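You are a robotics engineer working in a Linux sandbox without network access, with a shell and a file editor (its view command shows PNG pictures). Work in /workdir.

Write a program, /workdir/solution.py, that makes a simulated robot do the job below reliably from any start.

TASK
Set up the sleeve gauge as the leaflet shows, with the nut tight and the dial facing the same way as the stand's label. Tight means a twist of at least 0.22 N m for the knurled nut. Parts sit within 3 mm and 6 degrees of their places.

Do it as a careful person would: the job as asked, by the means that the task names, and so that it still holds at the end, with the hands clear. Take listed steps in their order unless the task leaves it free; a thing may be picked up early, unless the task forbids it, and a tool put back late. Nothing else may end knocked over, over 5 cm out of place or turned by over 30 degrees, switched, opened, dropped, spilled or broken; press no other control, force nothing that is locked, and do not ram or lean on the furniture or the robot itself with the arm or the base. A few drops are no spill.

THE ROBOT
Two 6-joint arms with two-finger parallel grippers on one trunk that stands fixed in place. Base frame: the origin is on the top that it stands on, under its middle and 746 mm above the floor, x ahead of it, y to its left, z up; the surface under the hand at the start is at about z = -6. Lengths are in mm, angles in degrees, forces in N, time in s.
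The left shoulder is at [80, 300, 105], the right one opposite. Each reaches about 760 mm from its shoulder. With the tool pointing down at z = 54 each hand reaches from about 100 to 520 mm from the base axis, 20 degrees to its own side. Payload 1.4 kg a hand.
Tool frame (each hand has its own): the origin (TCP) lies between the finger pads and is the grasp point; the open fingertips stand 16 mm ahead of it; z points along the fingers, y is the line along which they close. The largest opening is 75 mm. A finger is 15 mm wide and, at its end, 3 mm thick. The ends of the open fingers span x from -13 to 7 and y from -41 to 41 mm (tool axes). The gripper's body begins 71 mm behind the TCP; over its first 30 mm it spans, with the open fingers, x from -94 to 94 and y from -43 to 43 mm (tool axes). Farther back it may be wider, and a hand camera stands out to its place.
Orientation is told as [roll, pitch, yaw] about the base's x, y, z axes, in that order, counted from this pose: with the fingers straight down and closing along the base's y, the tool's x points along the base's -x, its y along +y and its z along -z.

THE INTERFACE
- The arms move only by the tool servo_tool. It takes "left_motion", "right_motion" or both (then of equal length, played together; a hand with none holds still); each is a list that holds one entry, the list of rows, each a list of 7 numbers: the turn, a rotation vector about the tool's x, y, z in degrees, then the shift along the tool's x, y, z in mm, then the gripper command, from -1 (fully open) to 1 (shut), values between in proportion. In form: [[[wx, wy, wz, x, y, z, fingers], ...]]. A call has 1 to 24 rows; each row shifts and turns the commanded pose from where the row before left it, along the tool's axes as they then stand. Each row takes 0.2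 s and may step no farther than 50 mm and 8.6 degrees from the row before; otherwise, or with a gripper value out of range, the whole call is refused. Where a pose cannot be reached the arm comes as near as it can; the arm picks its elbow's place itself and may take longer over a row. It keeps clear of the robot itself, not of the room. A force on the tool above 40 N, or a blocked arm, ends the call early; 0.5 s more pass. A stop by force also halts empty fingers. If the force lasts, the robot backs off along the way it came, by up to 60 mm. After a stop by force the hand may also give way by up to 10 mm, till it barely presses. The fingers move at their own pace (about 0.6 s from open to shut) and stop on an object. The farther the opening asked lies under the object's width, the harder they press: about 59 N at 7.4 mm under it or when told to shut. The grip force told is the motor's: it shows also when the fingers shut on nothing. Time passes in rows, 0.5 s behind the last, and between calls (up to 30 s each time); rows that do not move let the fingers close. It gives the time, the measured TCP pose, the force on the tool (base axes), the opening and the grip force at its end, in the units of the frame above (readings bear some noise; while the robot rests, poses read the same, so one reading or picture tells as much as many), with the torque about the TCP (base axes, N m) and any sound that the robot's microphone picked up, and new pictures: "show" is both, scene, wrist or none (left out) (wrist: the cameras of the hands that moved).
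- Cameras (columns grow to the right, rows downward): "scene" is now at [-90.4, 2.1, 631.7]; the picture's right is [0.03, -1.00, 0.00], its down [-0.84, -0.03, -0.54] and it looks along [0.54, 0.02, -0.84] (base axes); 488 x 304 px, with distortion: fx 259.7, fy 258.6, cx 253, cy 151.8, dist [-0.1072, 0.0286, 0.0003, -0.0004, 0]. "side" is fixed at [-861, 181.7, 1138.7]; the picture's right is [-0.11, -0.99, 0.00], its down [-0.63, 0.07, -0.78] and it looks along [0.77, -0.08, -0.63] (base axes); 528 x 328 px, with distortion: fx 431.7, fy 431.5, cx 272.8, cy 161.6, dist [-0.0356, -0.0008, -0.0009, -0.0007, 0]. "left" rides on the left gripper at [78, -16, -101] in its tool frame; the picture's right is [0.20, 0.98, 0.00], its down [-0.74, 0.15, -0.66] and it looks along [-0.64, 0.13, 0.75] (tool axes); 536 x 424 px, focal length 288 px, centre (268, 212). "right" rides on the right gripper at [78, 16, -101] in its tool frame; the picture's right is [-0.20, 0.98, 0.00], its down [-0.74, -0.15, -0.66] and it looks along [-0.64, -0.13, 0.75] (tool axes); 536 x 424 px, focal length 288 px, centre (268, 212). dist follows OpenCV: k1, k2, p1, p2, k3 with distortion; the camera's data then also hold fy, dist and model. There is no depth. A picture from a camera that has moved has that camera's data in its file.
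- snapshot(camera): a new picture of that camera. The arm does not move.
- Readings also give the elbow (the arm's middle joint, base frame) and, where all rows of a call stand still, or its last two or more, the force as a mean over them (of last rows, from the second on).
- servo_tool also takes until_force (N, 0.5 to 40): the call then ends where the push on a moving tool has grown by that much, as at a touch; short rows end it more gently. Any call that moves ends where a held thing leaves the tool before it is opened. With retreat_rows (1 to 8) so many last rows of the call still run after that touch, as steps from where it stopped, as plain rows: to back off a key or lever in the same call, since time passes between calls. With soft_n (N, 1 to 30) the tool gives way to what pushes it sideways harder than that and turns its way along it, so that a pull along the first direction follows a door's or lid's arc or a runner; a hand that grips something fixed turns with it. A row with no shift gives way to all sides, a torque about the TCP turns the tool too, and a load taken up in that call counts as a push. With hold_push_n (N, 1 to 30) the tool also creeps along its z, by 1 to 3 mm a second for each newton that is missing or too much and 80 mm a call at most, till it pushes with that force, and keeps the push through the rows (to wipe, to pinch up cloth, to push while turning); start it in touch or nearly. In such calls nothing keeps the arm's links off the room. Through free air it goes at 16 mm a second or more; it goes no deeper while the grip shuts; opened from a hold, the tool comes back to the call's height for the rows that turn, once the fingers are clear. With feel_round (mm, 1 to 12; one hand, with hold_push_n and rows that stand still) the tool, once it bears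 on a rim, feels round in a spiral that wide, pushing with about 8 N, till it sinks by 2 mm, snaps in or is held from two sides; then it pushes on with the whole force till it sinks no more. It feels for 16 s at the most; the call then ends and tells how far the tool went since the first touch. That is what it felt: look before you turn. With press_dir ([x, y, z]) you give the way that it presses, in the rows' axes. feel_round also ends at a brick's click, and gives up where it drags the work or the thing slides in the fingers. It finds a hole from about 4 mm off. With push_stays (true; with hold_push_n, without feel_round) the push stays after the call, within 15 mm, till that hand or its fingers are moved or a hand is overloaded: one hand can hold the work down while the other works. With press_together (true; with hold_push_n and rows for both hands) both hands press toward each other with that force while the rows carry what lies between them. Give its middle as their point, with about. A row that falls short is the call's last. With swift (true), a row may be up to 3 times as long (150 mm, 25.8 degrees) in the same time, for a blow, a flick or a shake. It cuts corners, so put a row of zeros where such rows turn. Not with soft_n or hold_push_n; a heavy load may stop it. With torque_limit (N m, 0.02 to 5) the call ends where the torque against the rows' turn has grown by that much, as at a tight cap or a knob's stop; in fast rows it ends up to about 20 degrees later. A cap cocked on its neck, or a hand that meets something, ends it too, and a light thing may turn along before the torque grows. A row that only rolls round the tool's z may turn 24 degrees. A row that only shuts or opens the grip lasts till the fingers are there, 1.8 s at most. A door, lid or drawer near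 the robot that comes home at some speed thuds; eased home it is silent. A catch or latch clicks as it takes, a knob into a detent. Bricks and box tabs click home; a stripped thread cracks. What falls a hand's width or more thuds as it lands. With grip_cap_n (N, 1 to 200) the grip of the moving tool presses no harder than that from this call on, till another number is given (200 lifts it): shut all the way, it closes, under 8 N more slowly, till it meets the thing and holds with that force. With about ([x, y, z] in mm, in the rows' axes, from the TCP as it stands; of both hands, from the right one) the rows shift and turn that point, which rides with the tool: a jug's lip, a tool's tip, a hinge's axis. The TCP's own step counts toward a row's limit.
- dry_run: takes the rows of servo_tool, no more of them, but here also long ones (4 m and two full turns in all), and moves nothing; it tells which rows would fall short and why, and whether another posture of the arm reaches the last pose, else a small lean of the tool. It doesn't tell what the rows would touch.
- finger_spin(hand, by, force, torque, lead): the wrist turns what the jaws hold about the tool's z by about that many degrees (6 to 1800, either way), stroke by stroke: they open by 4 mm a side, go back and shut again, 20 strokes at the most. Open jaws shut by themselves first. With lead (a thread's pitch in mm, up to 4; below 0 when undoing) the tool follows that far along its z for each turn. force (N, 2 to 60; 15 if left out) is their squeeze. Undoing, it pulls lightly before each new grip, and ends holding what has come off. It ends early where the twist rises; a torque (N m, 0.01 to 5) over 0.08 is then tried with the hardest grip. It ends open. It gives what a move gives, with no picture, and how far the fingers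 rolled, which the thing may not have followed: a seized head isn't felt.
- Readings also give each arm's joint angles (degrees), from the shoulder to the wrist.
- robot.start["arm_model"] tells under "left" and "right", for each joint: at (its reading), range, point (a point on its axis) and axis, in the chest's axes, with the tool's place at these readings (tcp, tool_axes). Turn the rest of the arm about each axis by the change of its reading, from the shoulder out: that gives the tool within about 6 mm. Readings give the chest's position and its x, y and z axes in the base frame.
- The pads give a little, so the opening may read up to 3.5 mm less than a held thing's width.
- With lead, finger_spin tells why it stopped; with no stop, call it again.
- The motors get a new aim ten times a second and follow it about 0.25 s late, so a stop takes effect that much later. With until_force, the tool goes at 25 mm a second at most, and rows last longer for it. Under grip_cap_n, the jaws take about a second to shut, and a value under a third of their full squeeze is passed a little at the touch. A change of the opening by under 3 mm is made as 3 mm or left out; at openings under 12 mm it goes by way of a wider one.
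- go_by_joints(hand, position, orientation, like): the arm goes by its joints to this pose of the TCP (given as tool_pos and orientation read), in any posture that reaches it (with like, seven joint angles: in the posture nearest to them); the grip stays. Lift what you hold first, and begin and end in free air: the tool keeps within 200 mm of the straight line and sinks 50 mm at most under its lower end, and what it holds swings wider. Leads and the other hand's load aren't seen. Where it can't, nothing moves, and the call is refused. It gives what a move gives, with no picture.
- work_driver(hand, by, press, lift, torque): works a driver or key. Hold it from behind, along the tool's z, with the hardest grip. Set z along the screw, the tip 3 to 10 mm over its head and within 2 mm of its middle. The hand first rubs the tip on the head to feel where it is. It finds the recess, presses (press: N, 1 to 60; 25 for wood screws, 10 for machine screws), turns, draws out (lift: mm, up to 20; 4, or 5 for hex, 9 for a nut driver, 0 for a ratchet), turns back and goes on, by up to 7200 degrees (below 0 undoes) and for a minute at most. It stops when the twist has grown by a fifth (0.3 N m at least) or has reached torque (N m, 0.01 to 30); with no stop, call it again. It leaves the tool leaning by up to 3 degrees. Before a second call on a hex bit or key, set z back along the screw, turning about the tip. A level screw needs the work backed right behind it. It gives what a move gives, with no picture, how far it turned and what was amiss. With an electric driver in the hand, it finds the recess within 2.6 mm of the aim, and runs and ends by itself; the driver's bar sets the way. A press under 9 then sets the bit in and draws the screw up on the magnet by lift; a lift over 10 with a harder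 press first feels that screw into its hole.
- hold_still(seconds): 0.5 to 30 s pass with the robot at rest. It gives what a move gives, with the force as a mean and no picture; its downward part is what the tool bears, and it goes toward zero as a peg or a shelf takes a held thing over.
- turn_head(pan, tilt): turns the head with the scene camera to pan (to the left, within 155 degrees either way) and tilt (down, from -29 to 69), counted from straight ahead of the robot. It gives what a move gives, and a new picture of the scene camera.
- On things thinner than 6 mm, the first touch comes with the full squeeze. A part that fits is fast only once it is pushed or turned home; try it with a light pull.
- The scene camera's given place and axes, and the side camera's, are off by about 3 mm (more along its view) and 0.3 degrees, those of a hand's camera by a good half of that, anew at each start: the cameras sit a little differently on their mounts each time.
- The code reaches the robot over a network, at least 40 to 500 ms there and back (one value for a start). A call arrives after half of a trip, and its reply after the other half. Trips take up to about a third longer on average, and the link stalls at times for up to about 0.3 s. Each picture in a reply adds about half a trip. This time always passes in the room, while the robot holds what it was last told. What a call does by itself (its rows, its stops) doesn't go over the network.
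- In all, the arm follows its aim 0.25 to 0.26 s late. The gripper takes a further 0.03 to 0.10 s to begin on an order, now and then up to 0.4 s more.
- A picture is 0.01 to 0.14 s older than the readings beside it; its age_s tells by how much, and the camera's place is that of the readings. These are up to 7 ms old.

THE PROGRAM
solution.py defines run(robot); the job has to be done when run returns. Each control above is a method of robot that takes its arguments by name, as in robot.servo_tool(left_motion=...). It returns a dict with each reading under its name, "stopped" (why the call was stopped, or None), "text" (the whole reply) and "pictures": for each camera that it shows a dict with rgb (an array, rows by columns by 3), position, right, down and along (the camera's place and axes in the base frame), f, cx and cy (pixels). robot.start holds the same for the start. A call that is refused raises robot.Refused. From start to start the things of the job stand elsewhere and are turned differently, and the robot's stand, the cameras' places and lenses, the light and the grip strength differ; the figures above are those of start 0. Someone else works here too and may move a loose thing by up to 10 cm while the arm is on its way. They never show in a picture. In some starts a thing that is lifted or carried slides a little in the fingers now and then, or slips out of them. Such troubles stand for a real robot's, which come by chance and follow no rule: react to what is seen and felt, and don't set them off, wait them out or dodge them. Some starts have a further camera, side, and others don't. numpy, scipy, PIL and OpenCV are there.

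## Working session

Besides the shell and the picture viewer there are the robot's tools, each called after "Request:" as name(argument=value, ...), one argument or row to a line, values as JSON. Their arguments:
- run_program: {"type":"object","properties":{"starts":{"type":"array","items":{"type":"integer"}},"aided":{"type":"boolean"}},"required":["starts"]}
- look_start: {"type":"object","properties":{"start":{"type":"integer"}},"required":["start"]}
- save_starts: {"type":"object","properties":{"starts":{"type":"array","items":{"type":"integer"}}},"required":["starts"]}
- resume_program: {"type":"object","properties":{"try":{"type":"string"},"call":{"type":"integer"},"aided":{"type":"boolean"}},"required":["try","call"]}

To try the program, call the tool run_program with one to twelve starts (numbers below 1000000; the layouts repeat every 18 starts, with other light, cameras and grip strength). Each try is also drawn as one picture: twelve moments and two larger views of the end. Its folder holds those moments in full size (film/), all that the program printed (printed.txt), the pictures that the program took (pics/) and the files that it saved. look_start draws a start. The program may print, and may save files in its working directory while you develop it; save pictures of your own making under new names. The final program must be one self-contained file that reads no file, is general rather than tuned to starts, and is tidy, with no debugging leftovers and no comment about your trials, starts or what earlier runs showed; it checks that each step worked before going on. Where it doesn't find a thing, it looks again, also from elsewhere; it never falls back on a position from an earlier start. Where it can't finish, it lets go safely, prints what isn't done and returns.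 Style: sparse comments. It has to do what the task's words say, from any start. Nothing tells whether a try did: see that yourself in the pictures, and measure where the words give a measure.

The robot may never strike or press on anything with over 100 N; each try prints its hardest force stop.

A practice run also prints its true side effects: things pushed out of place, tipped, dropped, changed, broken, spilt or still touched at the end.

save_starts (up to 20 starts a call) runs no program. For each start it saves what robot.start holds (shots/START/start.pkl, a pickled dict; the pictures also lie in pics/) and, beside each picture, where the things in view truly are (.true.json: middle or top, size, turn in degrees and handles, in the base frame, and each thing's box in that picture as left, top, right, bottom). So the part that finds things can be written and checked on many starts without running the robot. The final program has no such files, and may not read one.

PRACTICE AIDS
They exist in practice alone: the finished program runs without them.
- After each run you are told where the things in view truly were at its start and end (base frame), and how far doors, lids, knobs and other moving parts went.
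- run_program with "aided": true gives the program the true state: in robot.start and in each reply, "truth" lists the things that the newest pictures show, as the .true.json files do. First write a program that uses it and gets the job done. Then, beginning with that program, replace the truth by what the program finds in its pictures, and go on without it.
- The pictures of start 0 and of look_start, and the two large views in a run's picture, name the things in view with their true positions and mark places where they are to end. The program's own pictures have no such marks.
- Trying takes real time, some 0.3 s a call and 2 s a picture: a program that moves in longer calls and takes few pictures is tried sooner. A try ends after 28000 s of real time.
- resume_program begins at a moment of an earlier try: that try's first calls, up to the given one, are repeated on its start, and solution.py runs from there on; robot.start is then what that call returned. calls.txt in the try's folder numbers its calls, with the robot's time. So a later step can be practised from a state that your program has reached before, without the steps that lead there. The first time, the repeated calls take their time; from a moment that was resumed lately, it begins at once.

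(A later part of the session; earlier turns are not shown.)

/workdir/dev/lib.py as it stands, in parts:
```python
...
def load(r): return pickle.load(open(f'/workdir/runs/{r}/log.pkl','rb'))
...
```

View /workdir/start0/pics/000_scene.png

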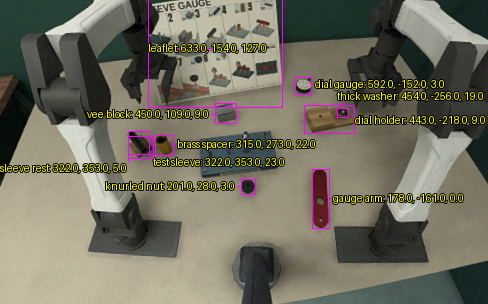

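```bash
cd /workdir && cat dev/x_collect2.py dev/vl.py dev/crops.py dev/tile.py; ls v shots/0 shots/0/pics runs/005_start8; cat shots/0/pics/*scene*.true.json | head -80
```

```text
def run(robot):
    rng=np.random.default_rng(1)
    A={h:XArm(robot,h) for h in ('left','right')}
    log=[]
    park={h:chain(a.base,np.array([30 if h=='left' else -30,-15,15,-15,0,0.]))[-1] for h,a in A.items()}
    for h,a in A.items(): a.go(park[h])
    r=robot.snapshot(camera='scene');sc=r['pictures']['scene'];truth={t['name']:t for t in r['truth']}
    hsv=cv2.cvtColor(sc['rgb'],cv2.COLOR_RGB2HSV)
    C=campose(sc);v,u=np.mgrid[:304,:488];d=np.stack([(u-sc['cx'])/sc['f'],(v-sc['cy'])/sc['f'],u*0+1],-1)@C[:3,:3].T
    P=C[:3,3]+d*((12-C[2,3])/d[...,2:])
    m=(abs(hsv[...,0]-100.)<14)&(hsv[...,1]>60)&(norm(P[...,:2]-[300,0],axis=-1)<260)
    S=np.median(P[m],0);print('stand',S)
    def snap(a,tag):
        a.read(robot.hold_still(seconds=.5))
        p=robot.snapshot(camera=a.h)['pictures'][a.h]
        log.append(dict(h=a.h,tag=tag,q=a.q.copy(),T=a.T.copy(),cmd=a.cmd.copy(),pic=p,w=a.w))
    def view(a,P,dist,tilt,zmin,off=20):
        for k in range(4000):
            R=turn(unit(np.r_[rng.normal(size=2),0])*rng.uniform(0,tilt))@turn(Z*rng.uniform(-180,180))@DOWN
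            cam=np.array([78,16 if a.h=='right' else -16,-101.])
            d=R@unit([-np.sin(np.radians(off)),-cam[1]/150,np.cos(np.radians(off))])
            T=pose(R,P-d*rng.uniform(*dist)-R@cam)
            w=apply(T,[[-44,0,-166],[0,0,0],[-94,0,-80],[94,0,-80]])
            if T[2,3]>zmin and a.ok(T,4) and w[:,0].max()<590 and w[:,0].min()>50: return T
    def via(a,T):
        a0,b=joints_for(a.base,a.cmd),joints_for(a.base,T);n=int(abs(a0-b).max()/5)+2;Ts=[]
        for i in range(n+1):
            q=a0+(b-a0)*i/n
            while chain(a.base,q)[-1][2,3]<150: q[2]-=1
            Ts.append(chain(a.base,q)[-1])
        a.rows(Ts+[T])
    for h,a in A.items():
        for i in range(6):
            T=view(a,S+[0,-50*(i%2),75*(i%2)],(150,200) if i%2 else (220,300),40,125,24)
            if T is not None: via(a,T);snap(a,'stand')
        for n,t in truth.items():
            if n in('leaflet','sleeve rest') or (t['centre'][1]>0)!=(h=='left'): continue
            for i in range(6):
                c=np.array(t['centre'])
                T=view(a,c,(130,230),40,100 if n in('brass spacer','gauge arm') else 75,22)
                if T is not None and norm(T[:2,3]-S[:2]-[0,-60])>100: via(a,T);snap(a,n)
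        via(a,park[h])
    pickle.dump((log,truth),open('log.pkl','wb'))
import sys,cv2,numpy as np,pickle
def tile(ims,cols,out):
    H=max(i.shape[0] for i in ims);W=max(i.shape[1] for i in ims)
    ims=[np.pad(i,((0,H-i.shape[0]),(0,W-i.shape[1]),(0,0))) for i in ims]
    while len(ims)%cols: ims.append(ims[0]*0)
    cv2.imwrite(out,np.vstack([np.hstack(ims[i:i+cols]) for i in range(0,len(ims),cols)]))
def lab(im,t):
    im=np.ascontiguousarray(im);cv2.putText(im,str(t),(3,14),0,.5,(0,255,255),1);return im
if __name__=='__main__':
    l,t=pickle.load(open(sys.argv[1],'rb'));sc=float(sys.argv[3])
    tile([lab(cv2.resize(l[int(i)]['pic']['rgb'][:,:,::-1],None,fx=sc,fy=sc,interpolation=cv2.INTER_CUBIC),i) for i in sys.argv[4:]],int(sys.argv[2]),'v/a.png')
import sys;sys.path[:0]=['src','dev']
from a_geom import *
from vl import *
ims=[]
for f in ('runs/005_start17','runs/005_start8'):
    l,t=pickle.load(open(f+'/log.pkl','rb'))
    for i,x in enumerate(l):
        if x['tag'] in sys.argv[1:]:
            p=x['pic'];d=np.array(t[x['tag']]['centre'])-p['position'];z=d@p['along']
            u,v=p['cx']+p['f']*d@p['right']/z,p['cy']+p['f']*d@p['down']/z
            r=(max(t[x['tag']]['size'])/2+20)*p['f']/z
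            M=np.array([[r/160,0,u-r],[0,r/160,v-r]])
            ims.append(lab(cv2.warpAffine(p['rgb'][:,:,::-1].copy(),M,(320,320),flags=cv2.WARP_INVERSE_MAP|cv2.INTER_CUBIC)[::-1,::-1],f[-2:]+' '+str(i)))
tile(ims,6,'v/a.png')
import sys,cv2,numpy as np,os
# tile.py out cols scale rot files...
out,cols,sc,rot=sys.argv[1],int(sys.argv[2]),float(sys.argv[3]),int(sys.argv[4])
ims=[]
for f in sys.argv[5:]:
    im=cv2.imread(f)
    if rot: im=im[::-1,::-1]
    im=cv2.resize(im,None,fx=sc,fy=sc,interpolation=cv2.INTER_CUBIC if sc>1 else cv2.INTER_AREA)
    cv2.putText(im,'/'.join(f.replace('/pics','').split('/')[-2:])[:-4],(3,14),0,.45,(0,255,255),1)
    ims.append(im)
H=max(i.shape[0] for i in ims);W=max(i.shape[1] for i in ims)
ims=[np.pad(i,((0,H-i.shape[0]),(0,W-i.shape[1]),(0,0))) for i in ims]
while len(ims)%cols: ims.append(ims[0]*0)
cv2.imwrite(out,np.vstack([np.hstack(ims[i:i+cols]) for i in range(0,len(ims),cols)]))
runs/005_start8:
calls.txt
film
film.png
log.pkl
pics
printed.txt
solution.py

shots/0:
pics
start.pkl

shots/0/pics:
000_left.json
000_left.png
000_left.true.json
000_right.json
000_right.png
000_right.true.json
000_scene.json
000_scene.png
000_scene.true.json
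000_side.json
000_side.png
000_side.true.json

v:
a.png
b.png
m0.png
m1.png
{"time_s": 0.0, "things": [{"name": "vee block", "centre": [450.0, 109.0, 9.0], "size": [44.0, 56.0, 30.0], "yaw": 19.0, "tilt": 0, "foot_top_z": [-6.0, 24.0], "box": [215, 103, 236, 123]}, {"name": "test sleeve", "centre": [322.0, 353.0, 23.0], "size": [24.0, 24.0, 80.0], "yaw": -45.0, "tilt": 90, "foot_top_z": [10.0, 36.0], "box": [128, 131, 149, 154]}, {"name": "brass spacer", "centre": [315.0, 273.0, 22.0], "size": [34.0, 34.0, 55.0], "yaw": -175.0, "tilt": 0, "foot_top_z": [-6.0, 49.0], "box": [155, 135, 173, 155]}, {"name": "gauge arm", "centre": [178.0, -161.0, 0.0], "size": [161.0, 36.0, 12.0], "yaw": 176.0, "tilt": 0, "foot_top_z": [-6.0, 6.0], "box": [312, 169, 329, 228]}, {"name": "thick washer", "centre": [454.0, -256.0, 19.0], "size": [32.0, 32.0, 6.0], "yaw": -74.0, "tilt": 0, "foot_top_z": [16.0, 22.0], "box": [337, 108, 348, 117]}, {"name": "dial gauge", "centre": [592.0, -152.0, 3.0], "size": [54.0, 18.0, 90.0], "yaw": 57.0, "tilt": 90, "foot_top_z": [-6.0, 12.0], "box": [295, 77, 311, 94]}, {"name": "knurled nut", "centre": [201.0, 28.0, 3.0], "size": [36.0, 36.0, 18.0], "yaw": -16.0, "tilt": 0, "foot_top_z": [-6.0, 12.0], "box": [241, 179, 255, 194]}, {"name": "sleeve rest", "centre": [322.0, 353.0, 5.0], "size": [50.0, 60.0, 22.0], "yaw": -45.0, "tilt": 0, "foot_top_z": [-6.0, 16.0], "box": [128, 136, 153, 158]}, {"name": "dial holder", "centre": [443.0, -218.0, 9.0], "size": [140.0, 70.0, 30.0], "yaw": -74.0, "tilt": 0, "foot_top_z": [-6.0, 24.0], "box": [304, 105, 354, 133]}, {"name": "leaflet", "centre": [633.0, 154.0, 127.0], "size": [420.0, 193.0, 265.0], "yaw": -75.0, "tilt": 0, "foot_top_z": [-6.0, 260.0], "box": [148, -12, 282, 107]}]}
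```

```bash
cd /workdir && python dev/crops.py "dial gauge" "dial holder" 
```

```text
(no output)
```

View /workdir/v/a.png

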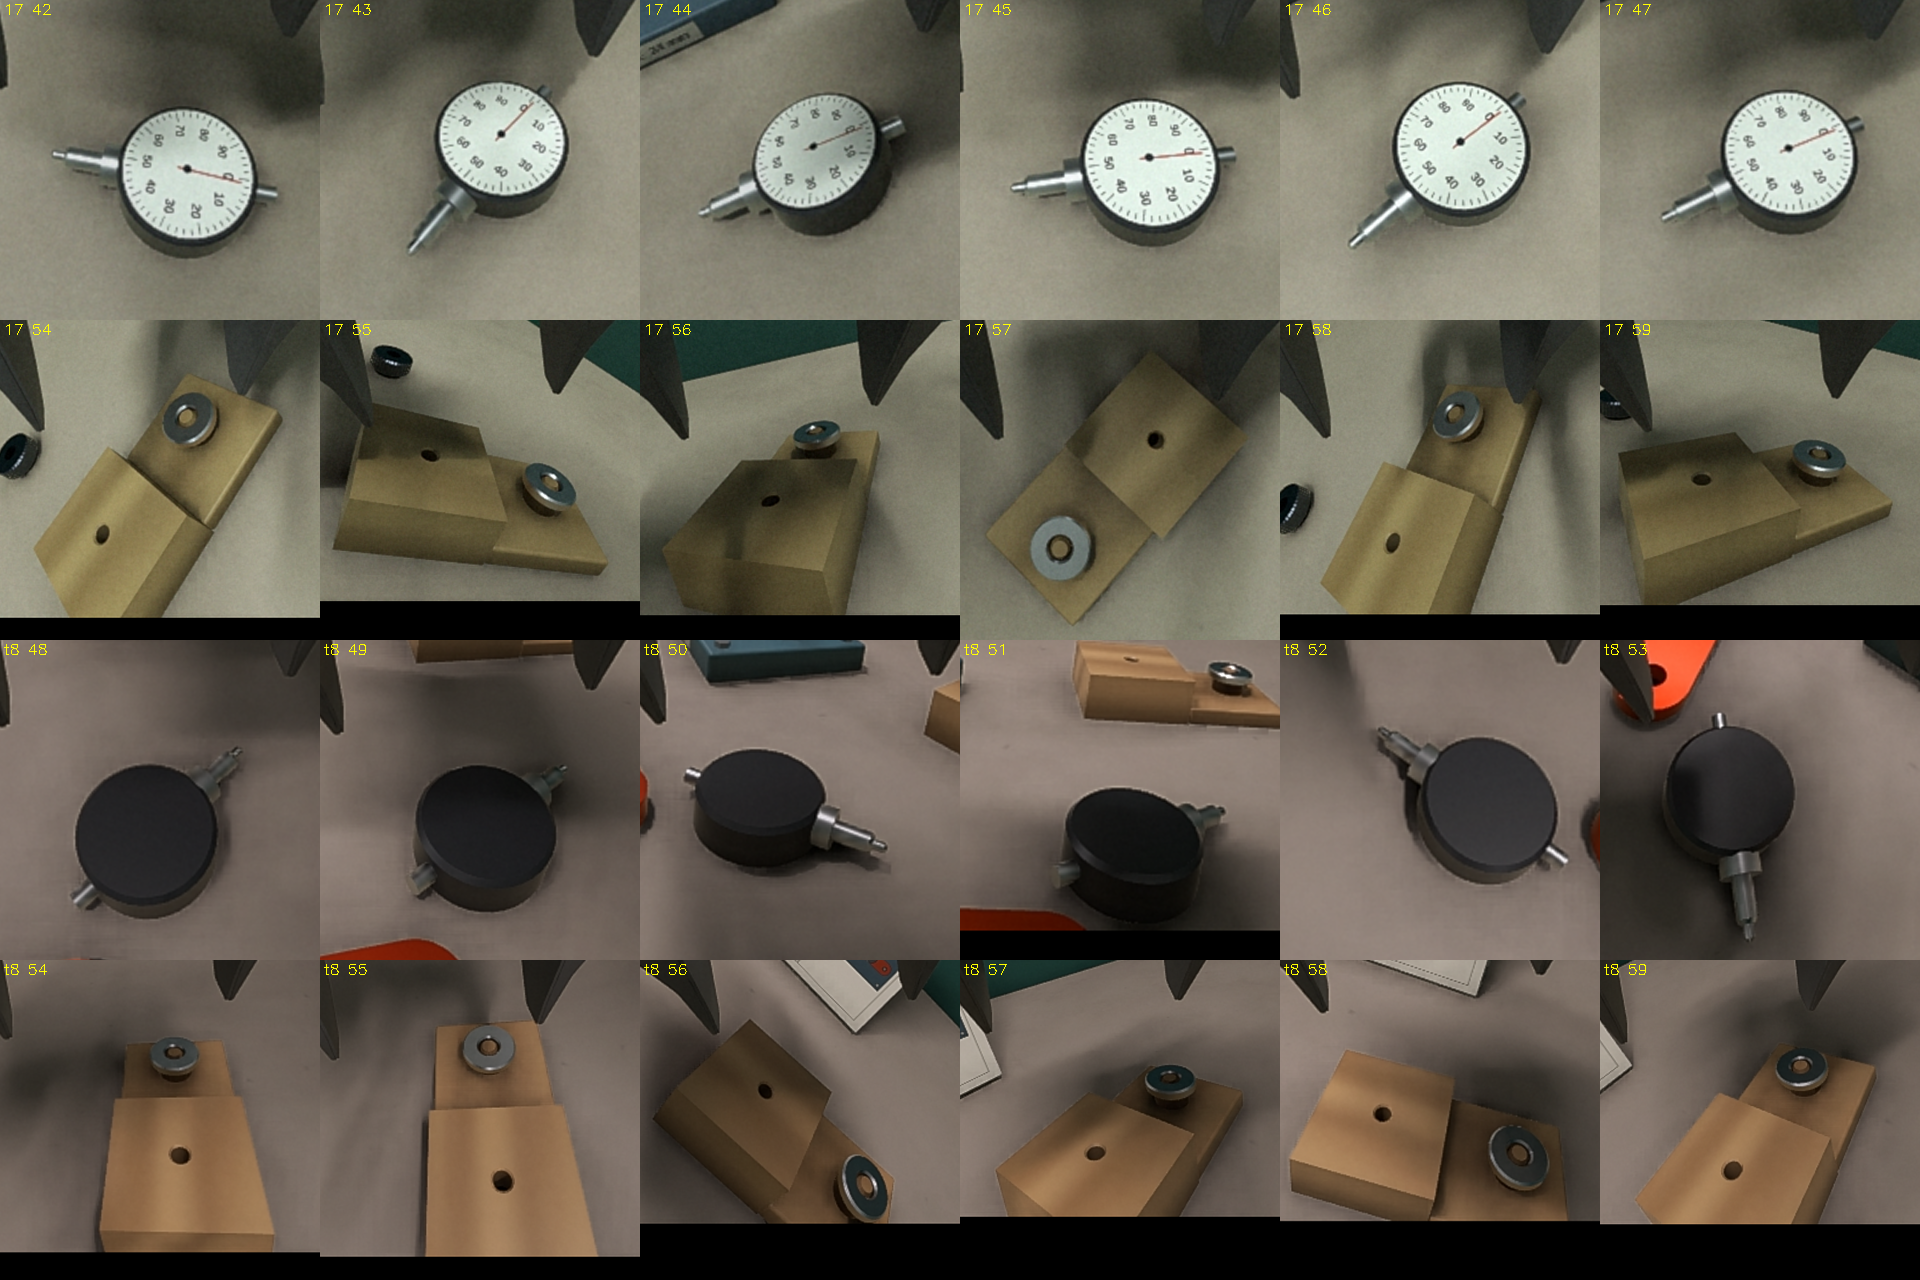

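```bash
cd /workdir && python dev/crops.py "vee block" "test sleeve" && cp v/a.png v/b.png && python dev/crops.py "gauge arm" "brass spacer" && cp v/a.png v/c.png && python dev/crops.py "knurled nut" "thick washer"; python - <<'E'
import json,glob,numpy as np
for s in range(18):
    th={}
    for f in glob.glob(f'shots/{s}/pics/*.true.json'):
        for t in json.load(open(f))['things']: th[t['name']]=t
    print(s,' | '.join(f"{n.split()[-1][:4]} {t['centre'][0]:.0f},{t['centre'][1]:.0f}"+(f" y{t['yaw']:.0f}" if n in('dial gauge','gauge arm','vee block','leaflet','dial holder','test sleeve') else '')+(f" t{t['tilt']}" if t['tilt'] not in(0,90) else '') for n,t in sorted(th.items()) if n!='sleeve rest'), th.get('dial gauge',{}).get('tilt'))
E
```

```text
0 spac 315,273 | gaug 592,-152 y57 | hold 443,-218 y-74 | arm 178,-161 y176 | nut 201,28 | leaf 633,154 y-75 | slee 322,353 y-45 | wash 454,-256 | bloc 450,109 y19 90
1 spac 280,213 | gaug 426,20 y89 | hold 358,-211 y-95 | arm 144,-155 y109 | nut 432,141 | leaf 622,92 y-89 | slee 260,383 y-95 | wash 355,-251 | bloc 151,-7 y123 90
2 spac 188,154 | gaug 109,84 y123 | hold 423,-114 y-55 | arm 259,-311 y-35 | nut 392,120 | leaf 642,121 y-73 | slee 373,306 y-113 | wash 446,-147 | bloc 275,216 y164 90
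3 spac 467,-49 | gaug 427,69 y-148 | hold 387,-203 y-108 | arm 229,-332 y17 | nut 179,127 | leaf 619,-142 y-109 | slee 346,218 y-136 | wash 375,-241 | bloc 533,299 y-2 90
4 spac 354,22 | gaug 272,-189 y62 | hold 459,-244 y-90 | arm 111,-89 y-91 | nut 315,-313 | leaf 543,157 y-61 | slee 205,177 y-86 | wash 459,-284 | bloc 307,212 y96 90
5 spac 444,-33 | gaug 407,186 y155 | hold 506,-204 y-91 | arm 286,-200 y-20 | nut 386,-105 | leaf 671,-18 y-85 | slee 286,381 y-119 | wash 506,-244 | bloc 509,55 y-145 90
6 spac 395,139 | gaug 114,69 y27 | hold 347,-217 y-81 | arm 447,-100 y-58 | nut 161,-20 | leaf 646,-9 y-69 | slee 421,267 y-113 | wash 354,-257 | bloc 263,185 y1 90
7 spac 535,-51 | gaug 285,-370 y-36 | hold 498,-260 y-70 | arm 405,-298 y108 | nut 531,-149 | leaf 644,97 y-63 | slee 154,231 y-22 | wash 512,-298 | bloc 328,175 y143 90
8 spac 322,205 | gaug 289,-193 y-123 | hold 455,-166 y-60 | arm 188,-125 y-62 | nut 167,6 | leaf 600,135 y-68 | slee 197,337 y-112 | wash 475,-200 | bloc 123,172 y137 90
9 spac 215,87 | gaug 504,-88 y94 | hold 400,-296 y-88 | arm 250,-194 y-101 | nut 475,46 | leaf 704,26 y-76 | slee 310,213 y-85 | wash 402,-336 | bloc 468,293 y-178 90
10 spac 439,16 | gaug 359,-189 y-60 | hold 520,-230 y-83 | arm 126,24 y-64 | nut 334,137 | leaf 668,18 y-80 | slee 219,170 y-79 | wash 525,-270 | bloc 443,160 y61 90
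11 spac 636,161 | gaug 571,63 y-53 | hold 264,-34 y-150 | arm 233,115 y145 | nut 462,19 | leaf 669,-91 y-149 | slee 565,328 y-179 | wash 230,-54 | bloc 465,389 y173 90
12 spac 236,201 | gaug 598,-253 y-99 | hold 454,-204 y-65 | arm 206,-151 y16 | nut 505,-57 | leaf 702,53 y-85 | slee 401,244 y-102 | wash 471,-240 | bloc 148,257 y-2 90
13 spac 371,36 | gaug 181,-50 y64 t63 | hold 377,-225 y-52 | arm 34,-144 y-149 | nut 421,-19 | leaf 610,7 y-97 | slee 246,312 y-109 | wash 402,-257 | bloc 290,181 y-156 63
14 spac 287,39 | gaug 98,-163 y-142 | hold 458,-353 y-74 | arm 254,-422 y-14 | nut 419,-204 | slee 545,90 y-75 | wash 469,-391 | bloc 202,-180 y-15 90
15 spac 471,466 | gaug 204,70 y-53 | hold 432,-112 y-94 | arm 171,-113 y-71 | nut 235,187 | leaf 725,145 y-96 | slee 411,366 y-108 | wash 429,-152 | bloc 394,293 y89 90
16 spac 267,165 | gaug 494,95 y-121 | hold 433,-190 y-103 | arm 295,-221 y-87 | nut 189,4 | leaf 647,-156 y-106 | slee 532,256 y-72 | wash 424,-229 | bloc 352,193 y161 90
17 spac 322,170 | gaug 179,-138 y-165 | hold 387,-240 y-97 | arm 486,2 y72 | nut 531,-202 | leaf 669,126 y-73 | slee 437,317 y-115 | wash 382,-280 | bloc 148,54 y90 90
```

View /workdir/v/b.png

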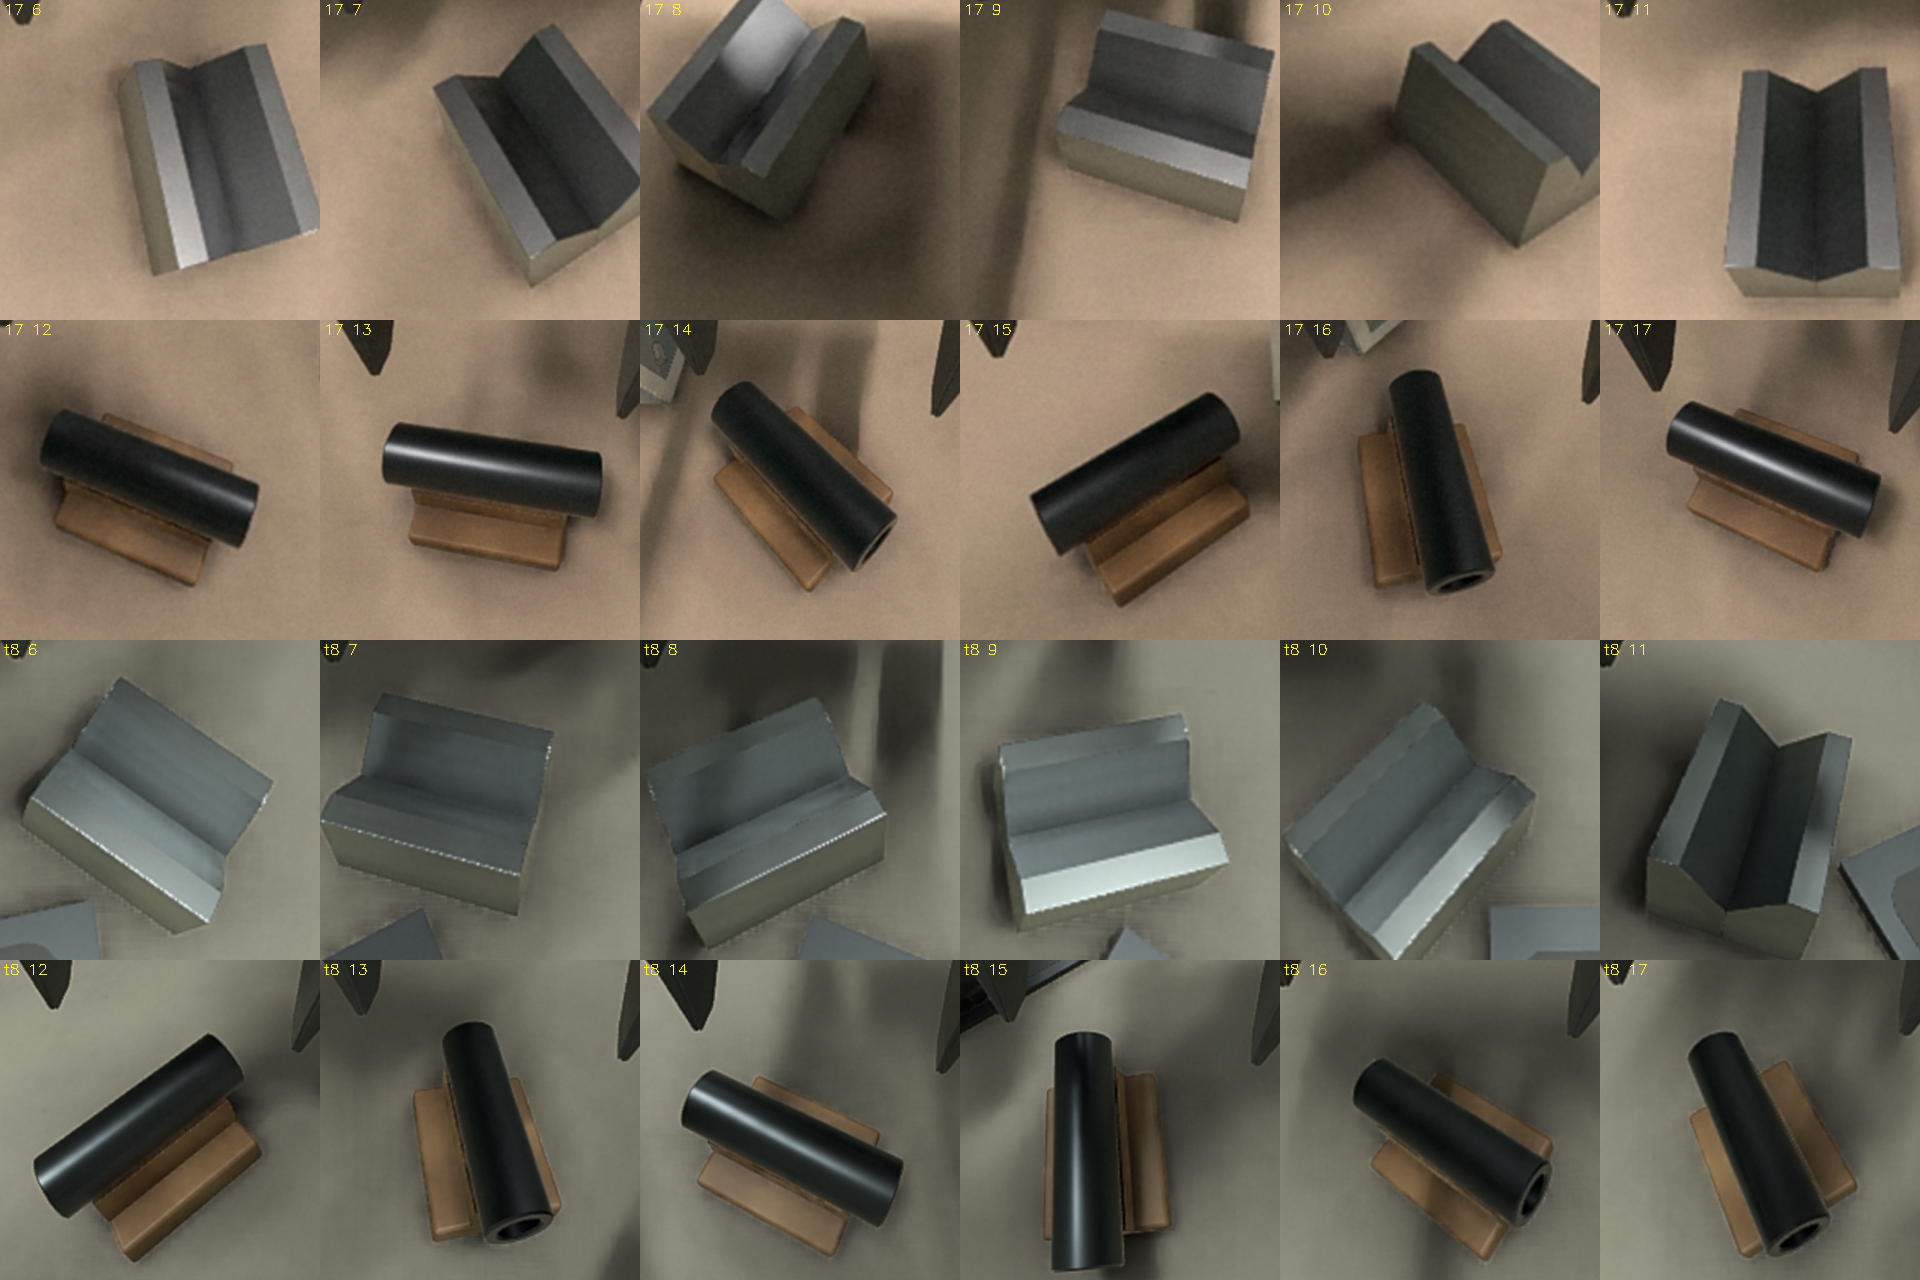

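View /workdir/v/c.png

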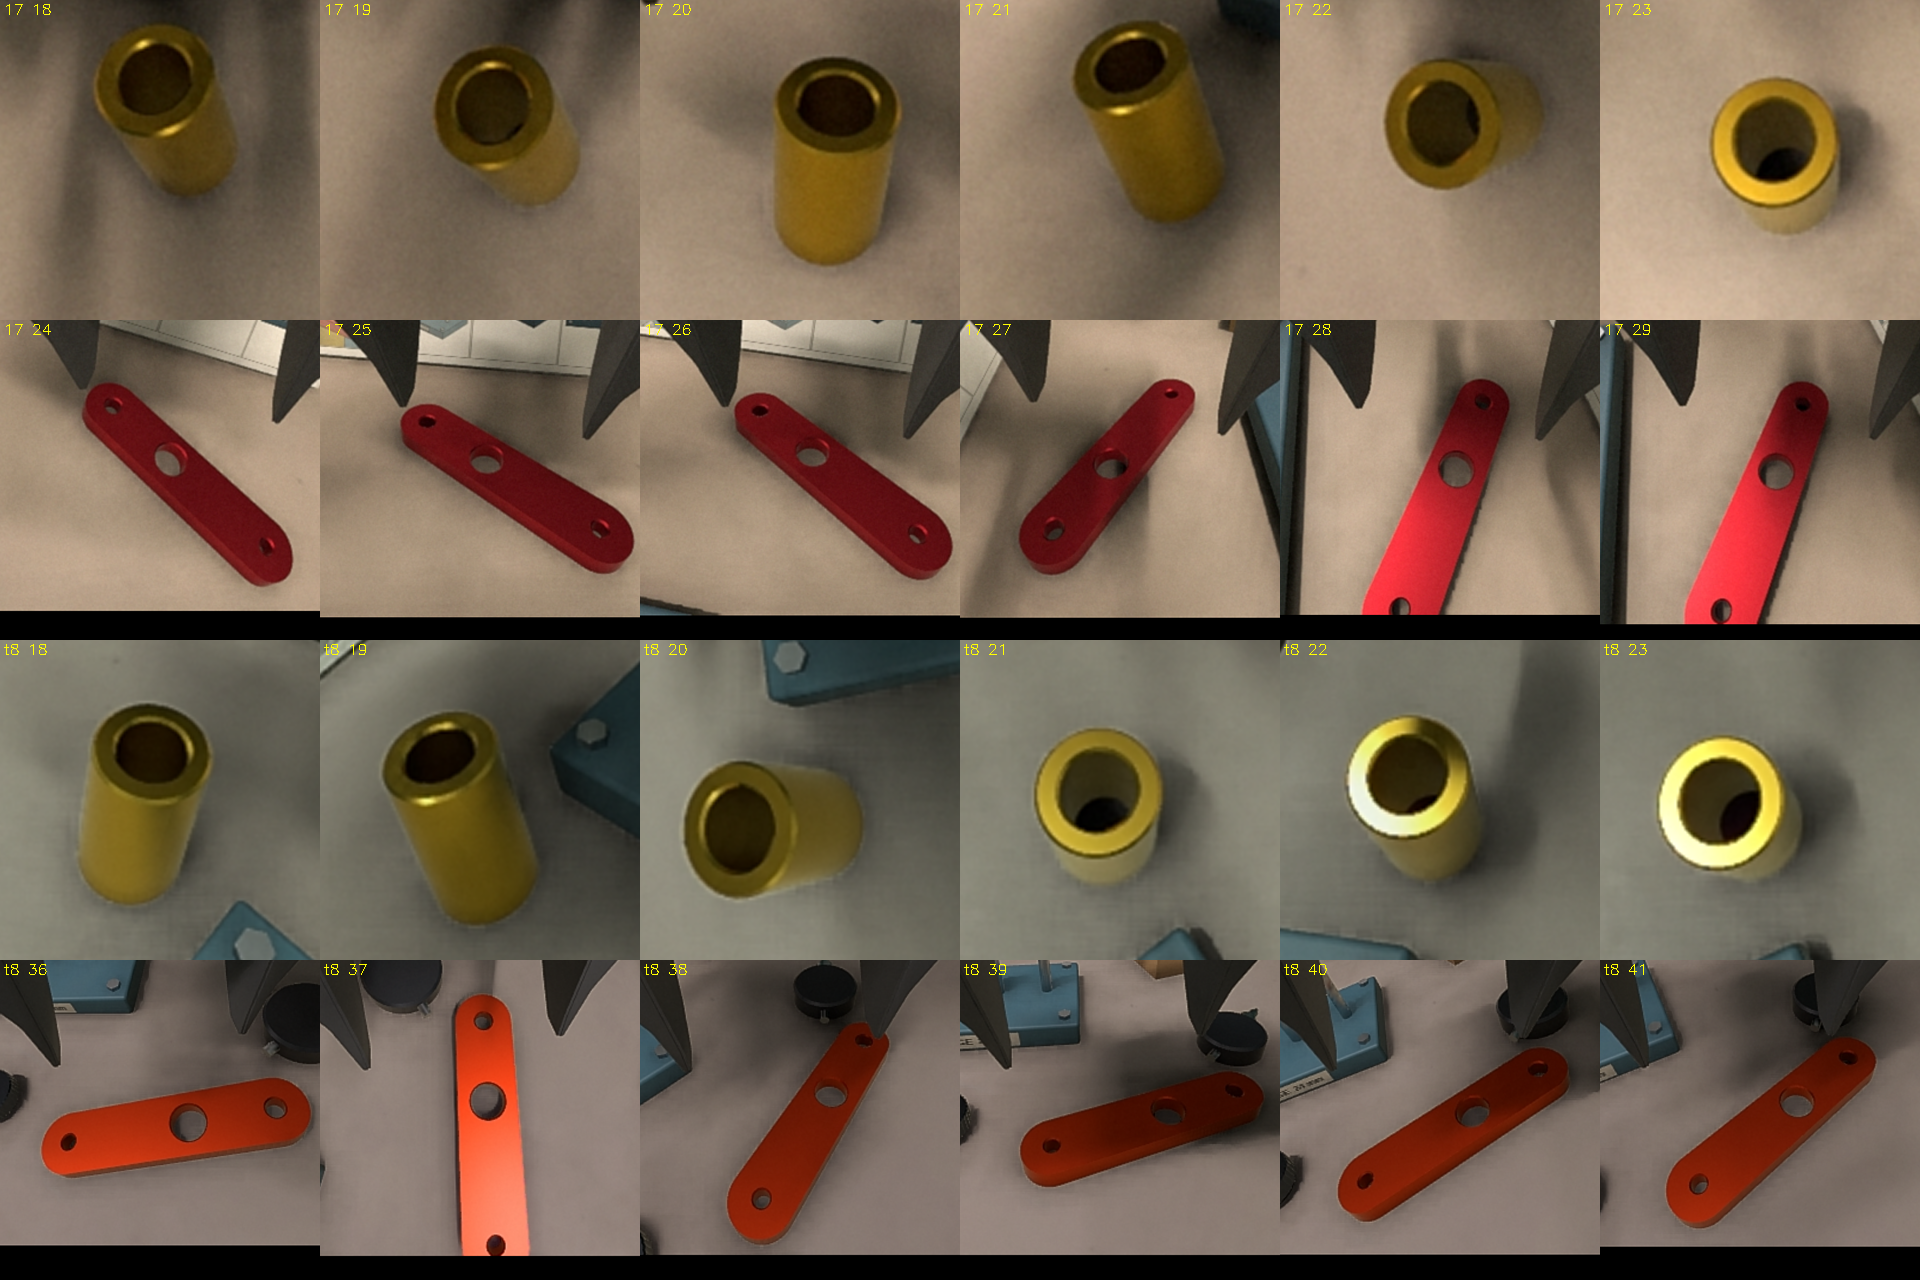

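View /workdir/v/a.png

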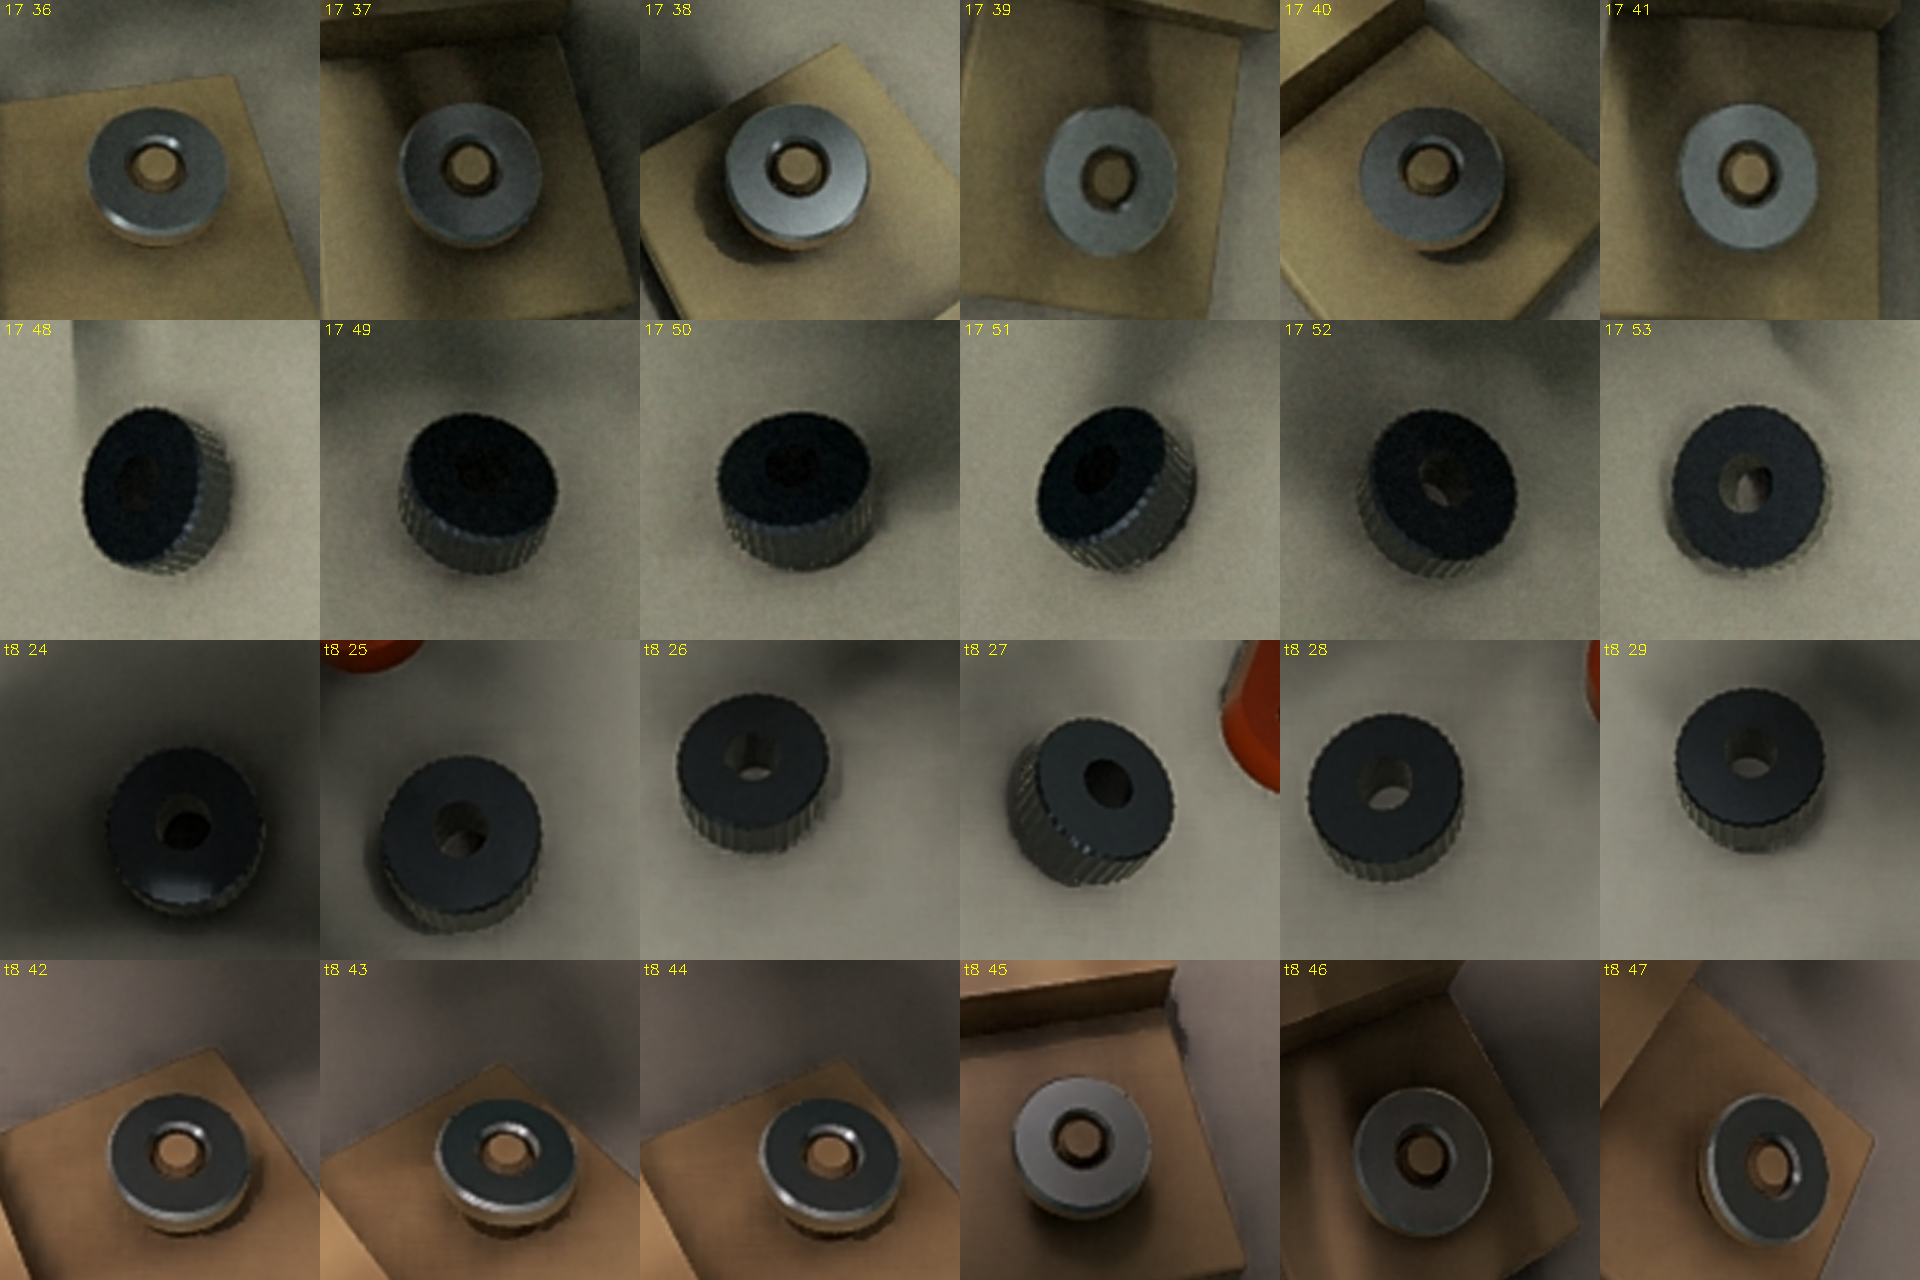

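```bash
cd /workdir && python dev/tile.py v/a.png 3 1.2 0 shots/{3,11,12,13,4,14}/pics/000_scene.png $(ls shots/{4,14,11,7,15}/pics/000_side.png 2>/dev/null | head -3)
```

```text
(no output)
```

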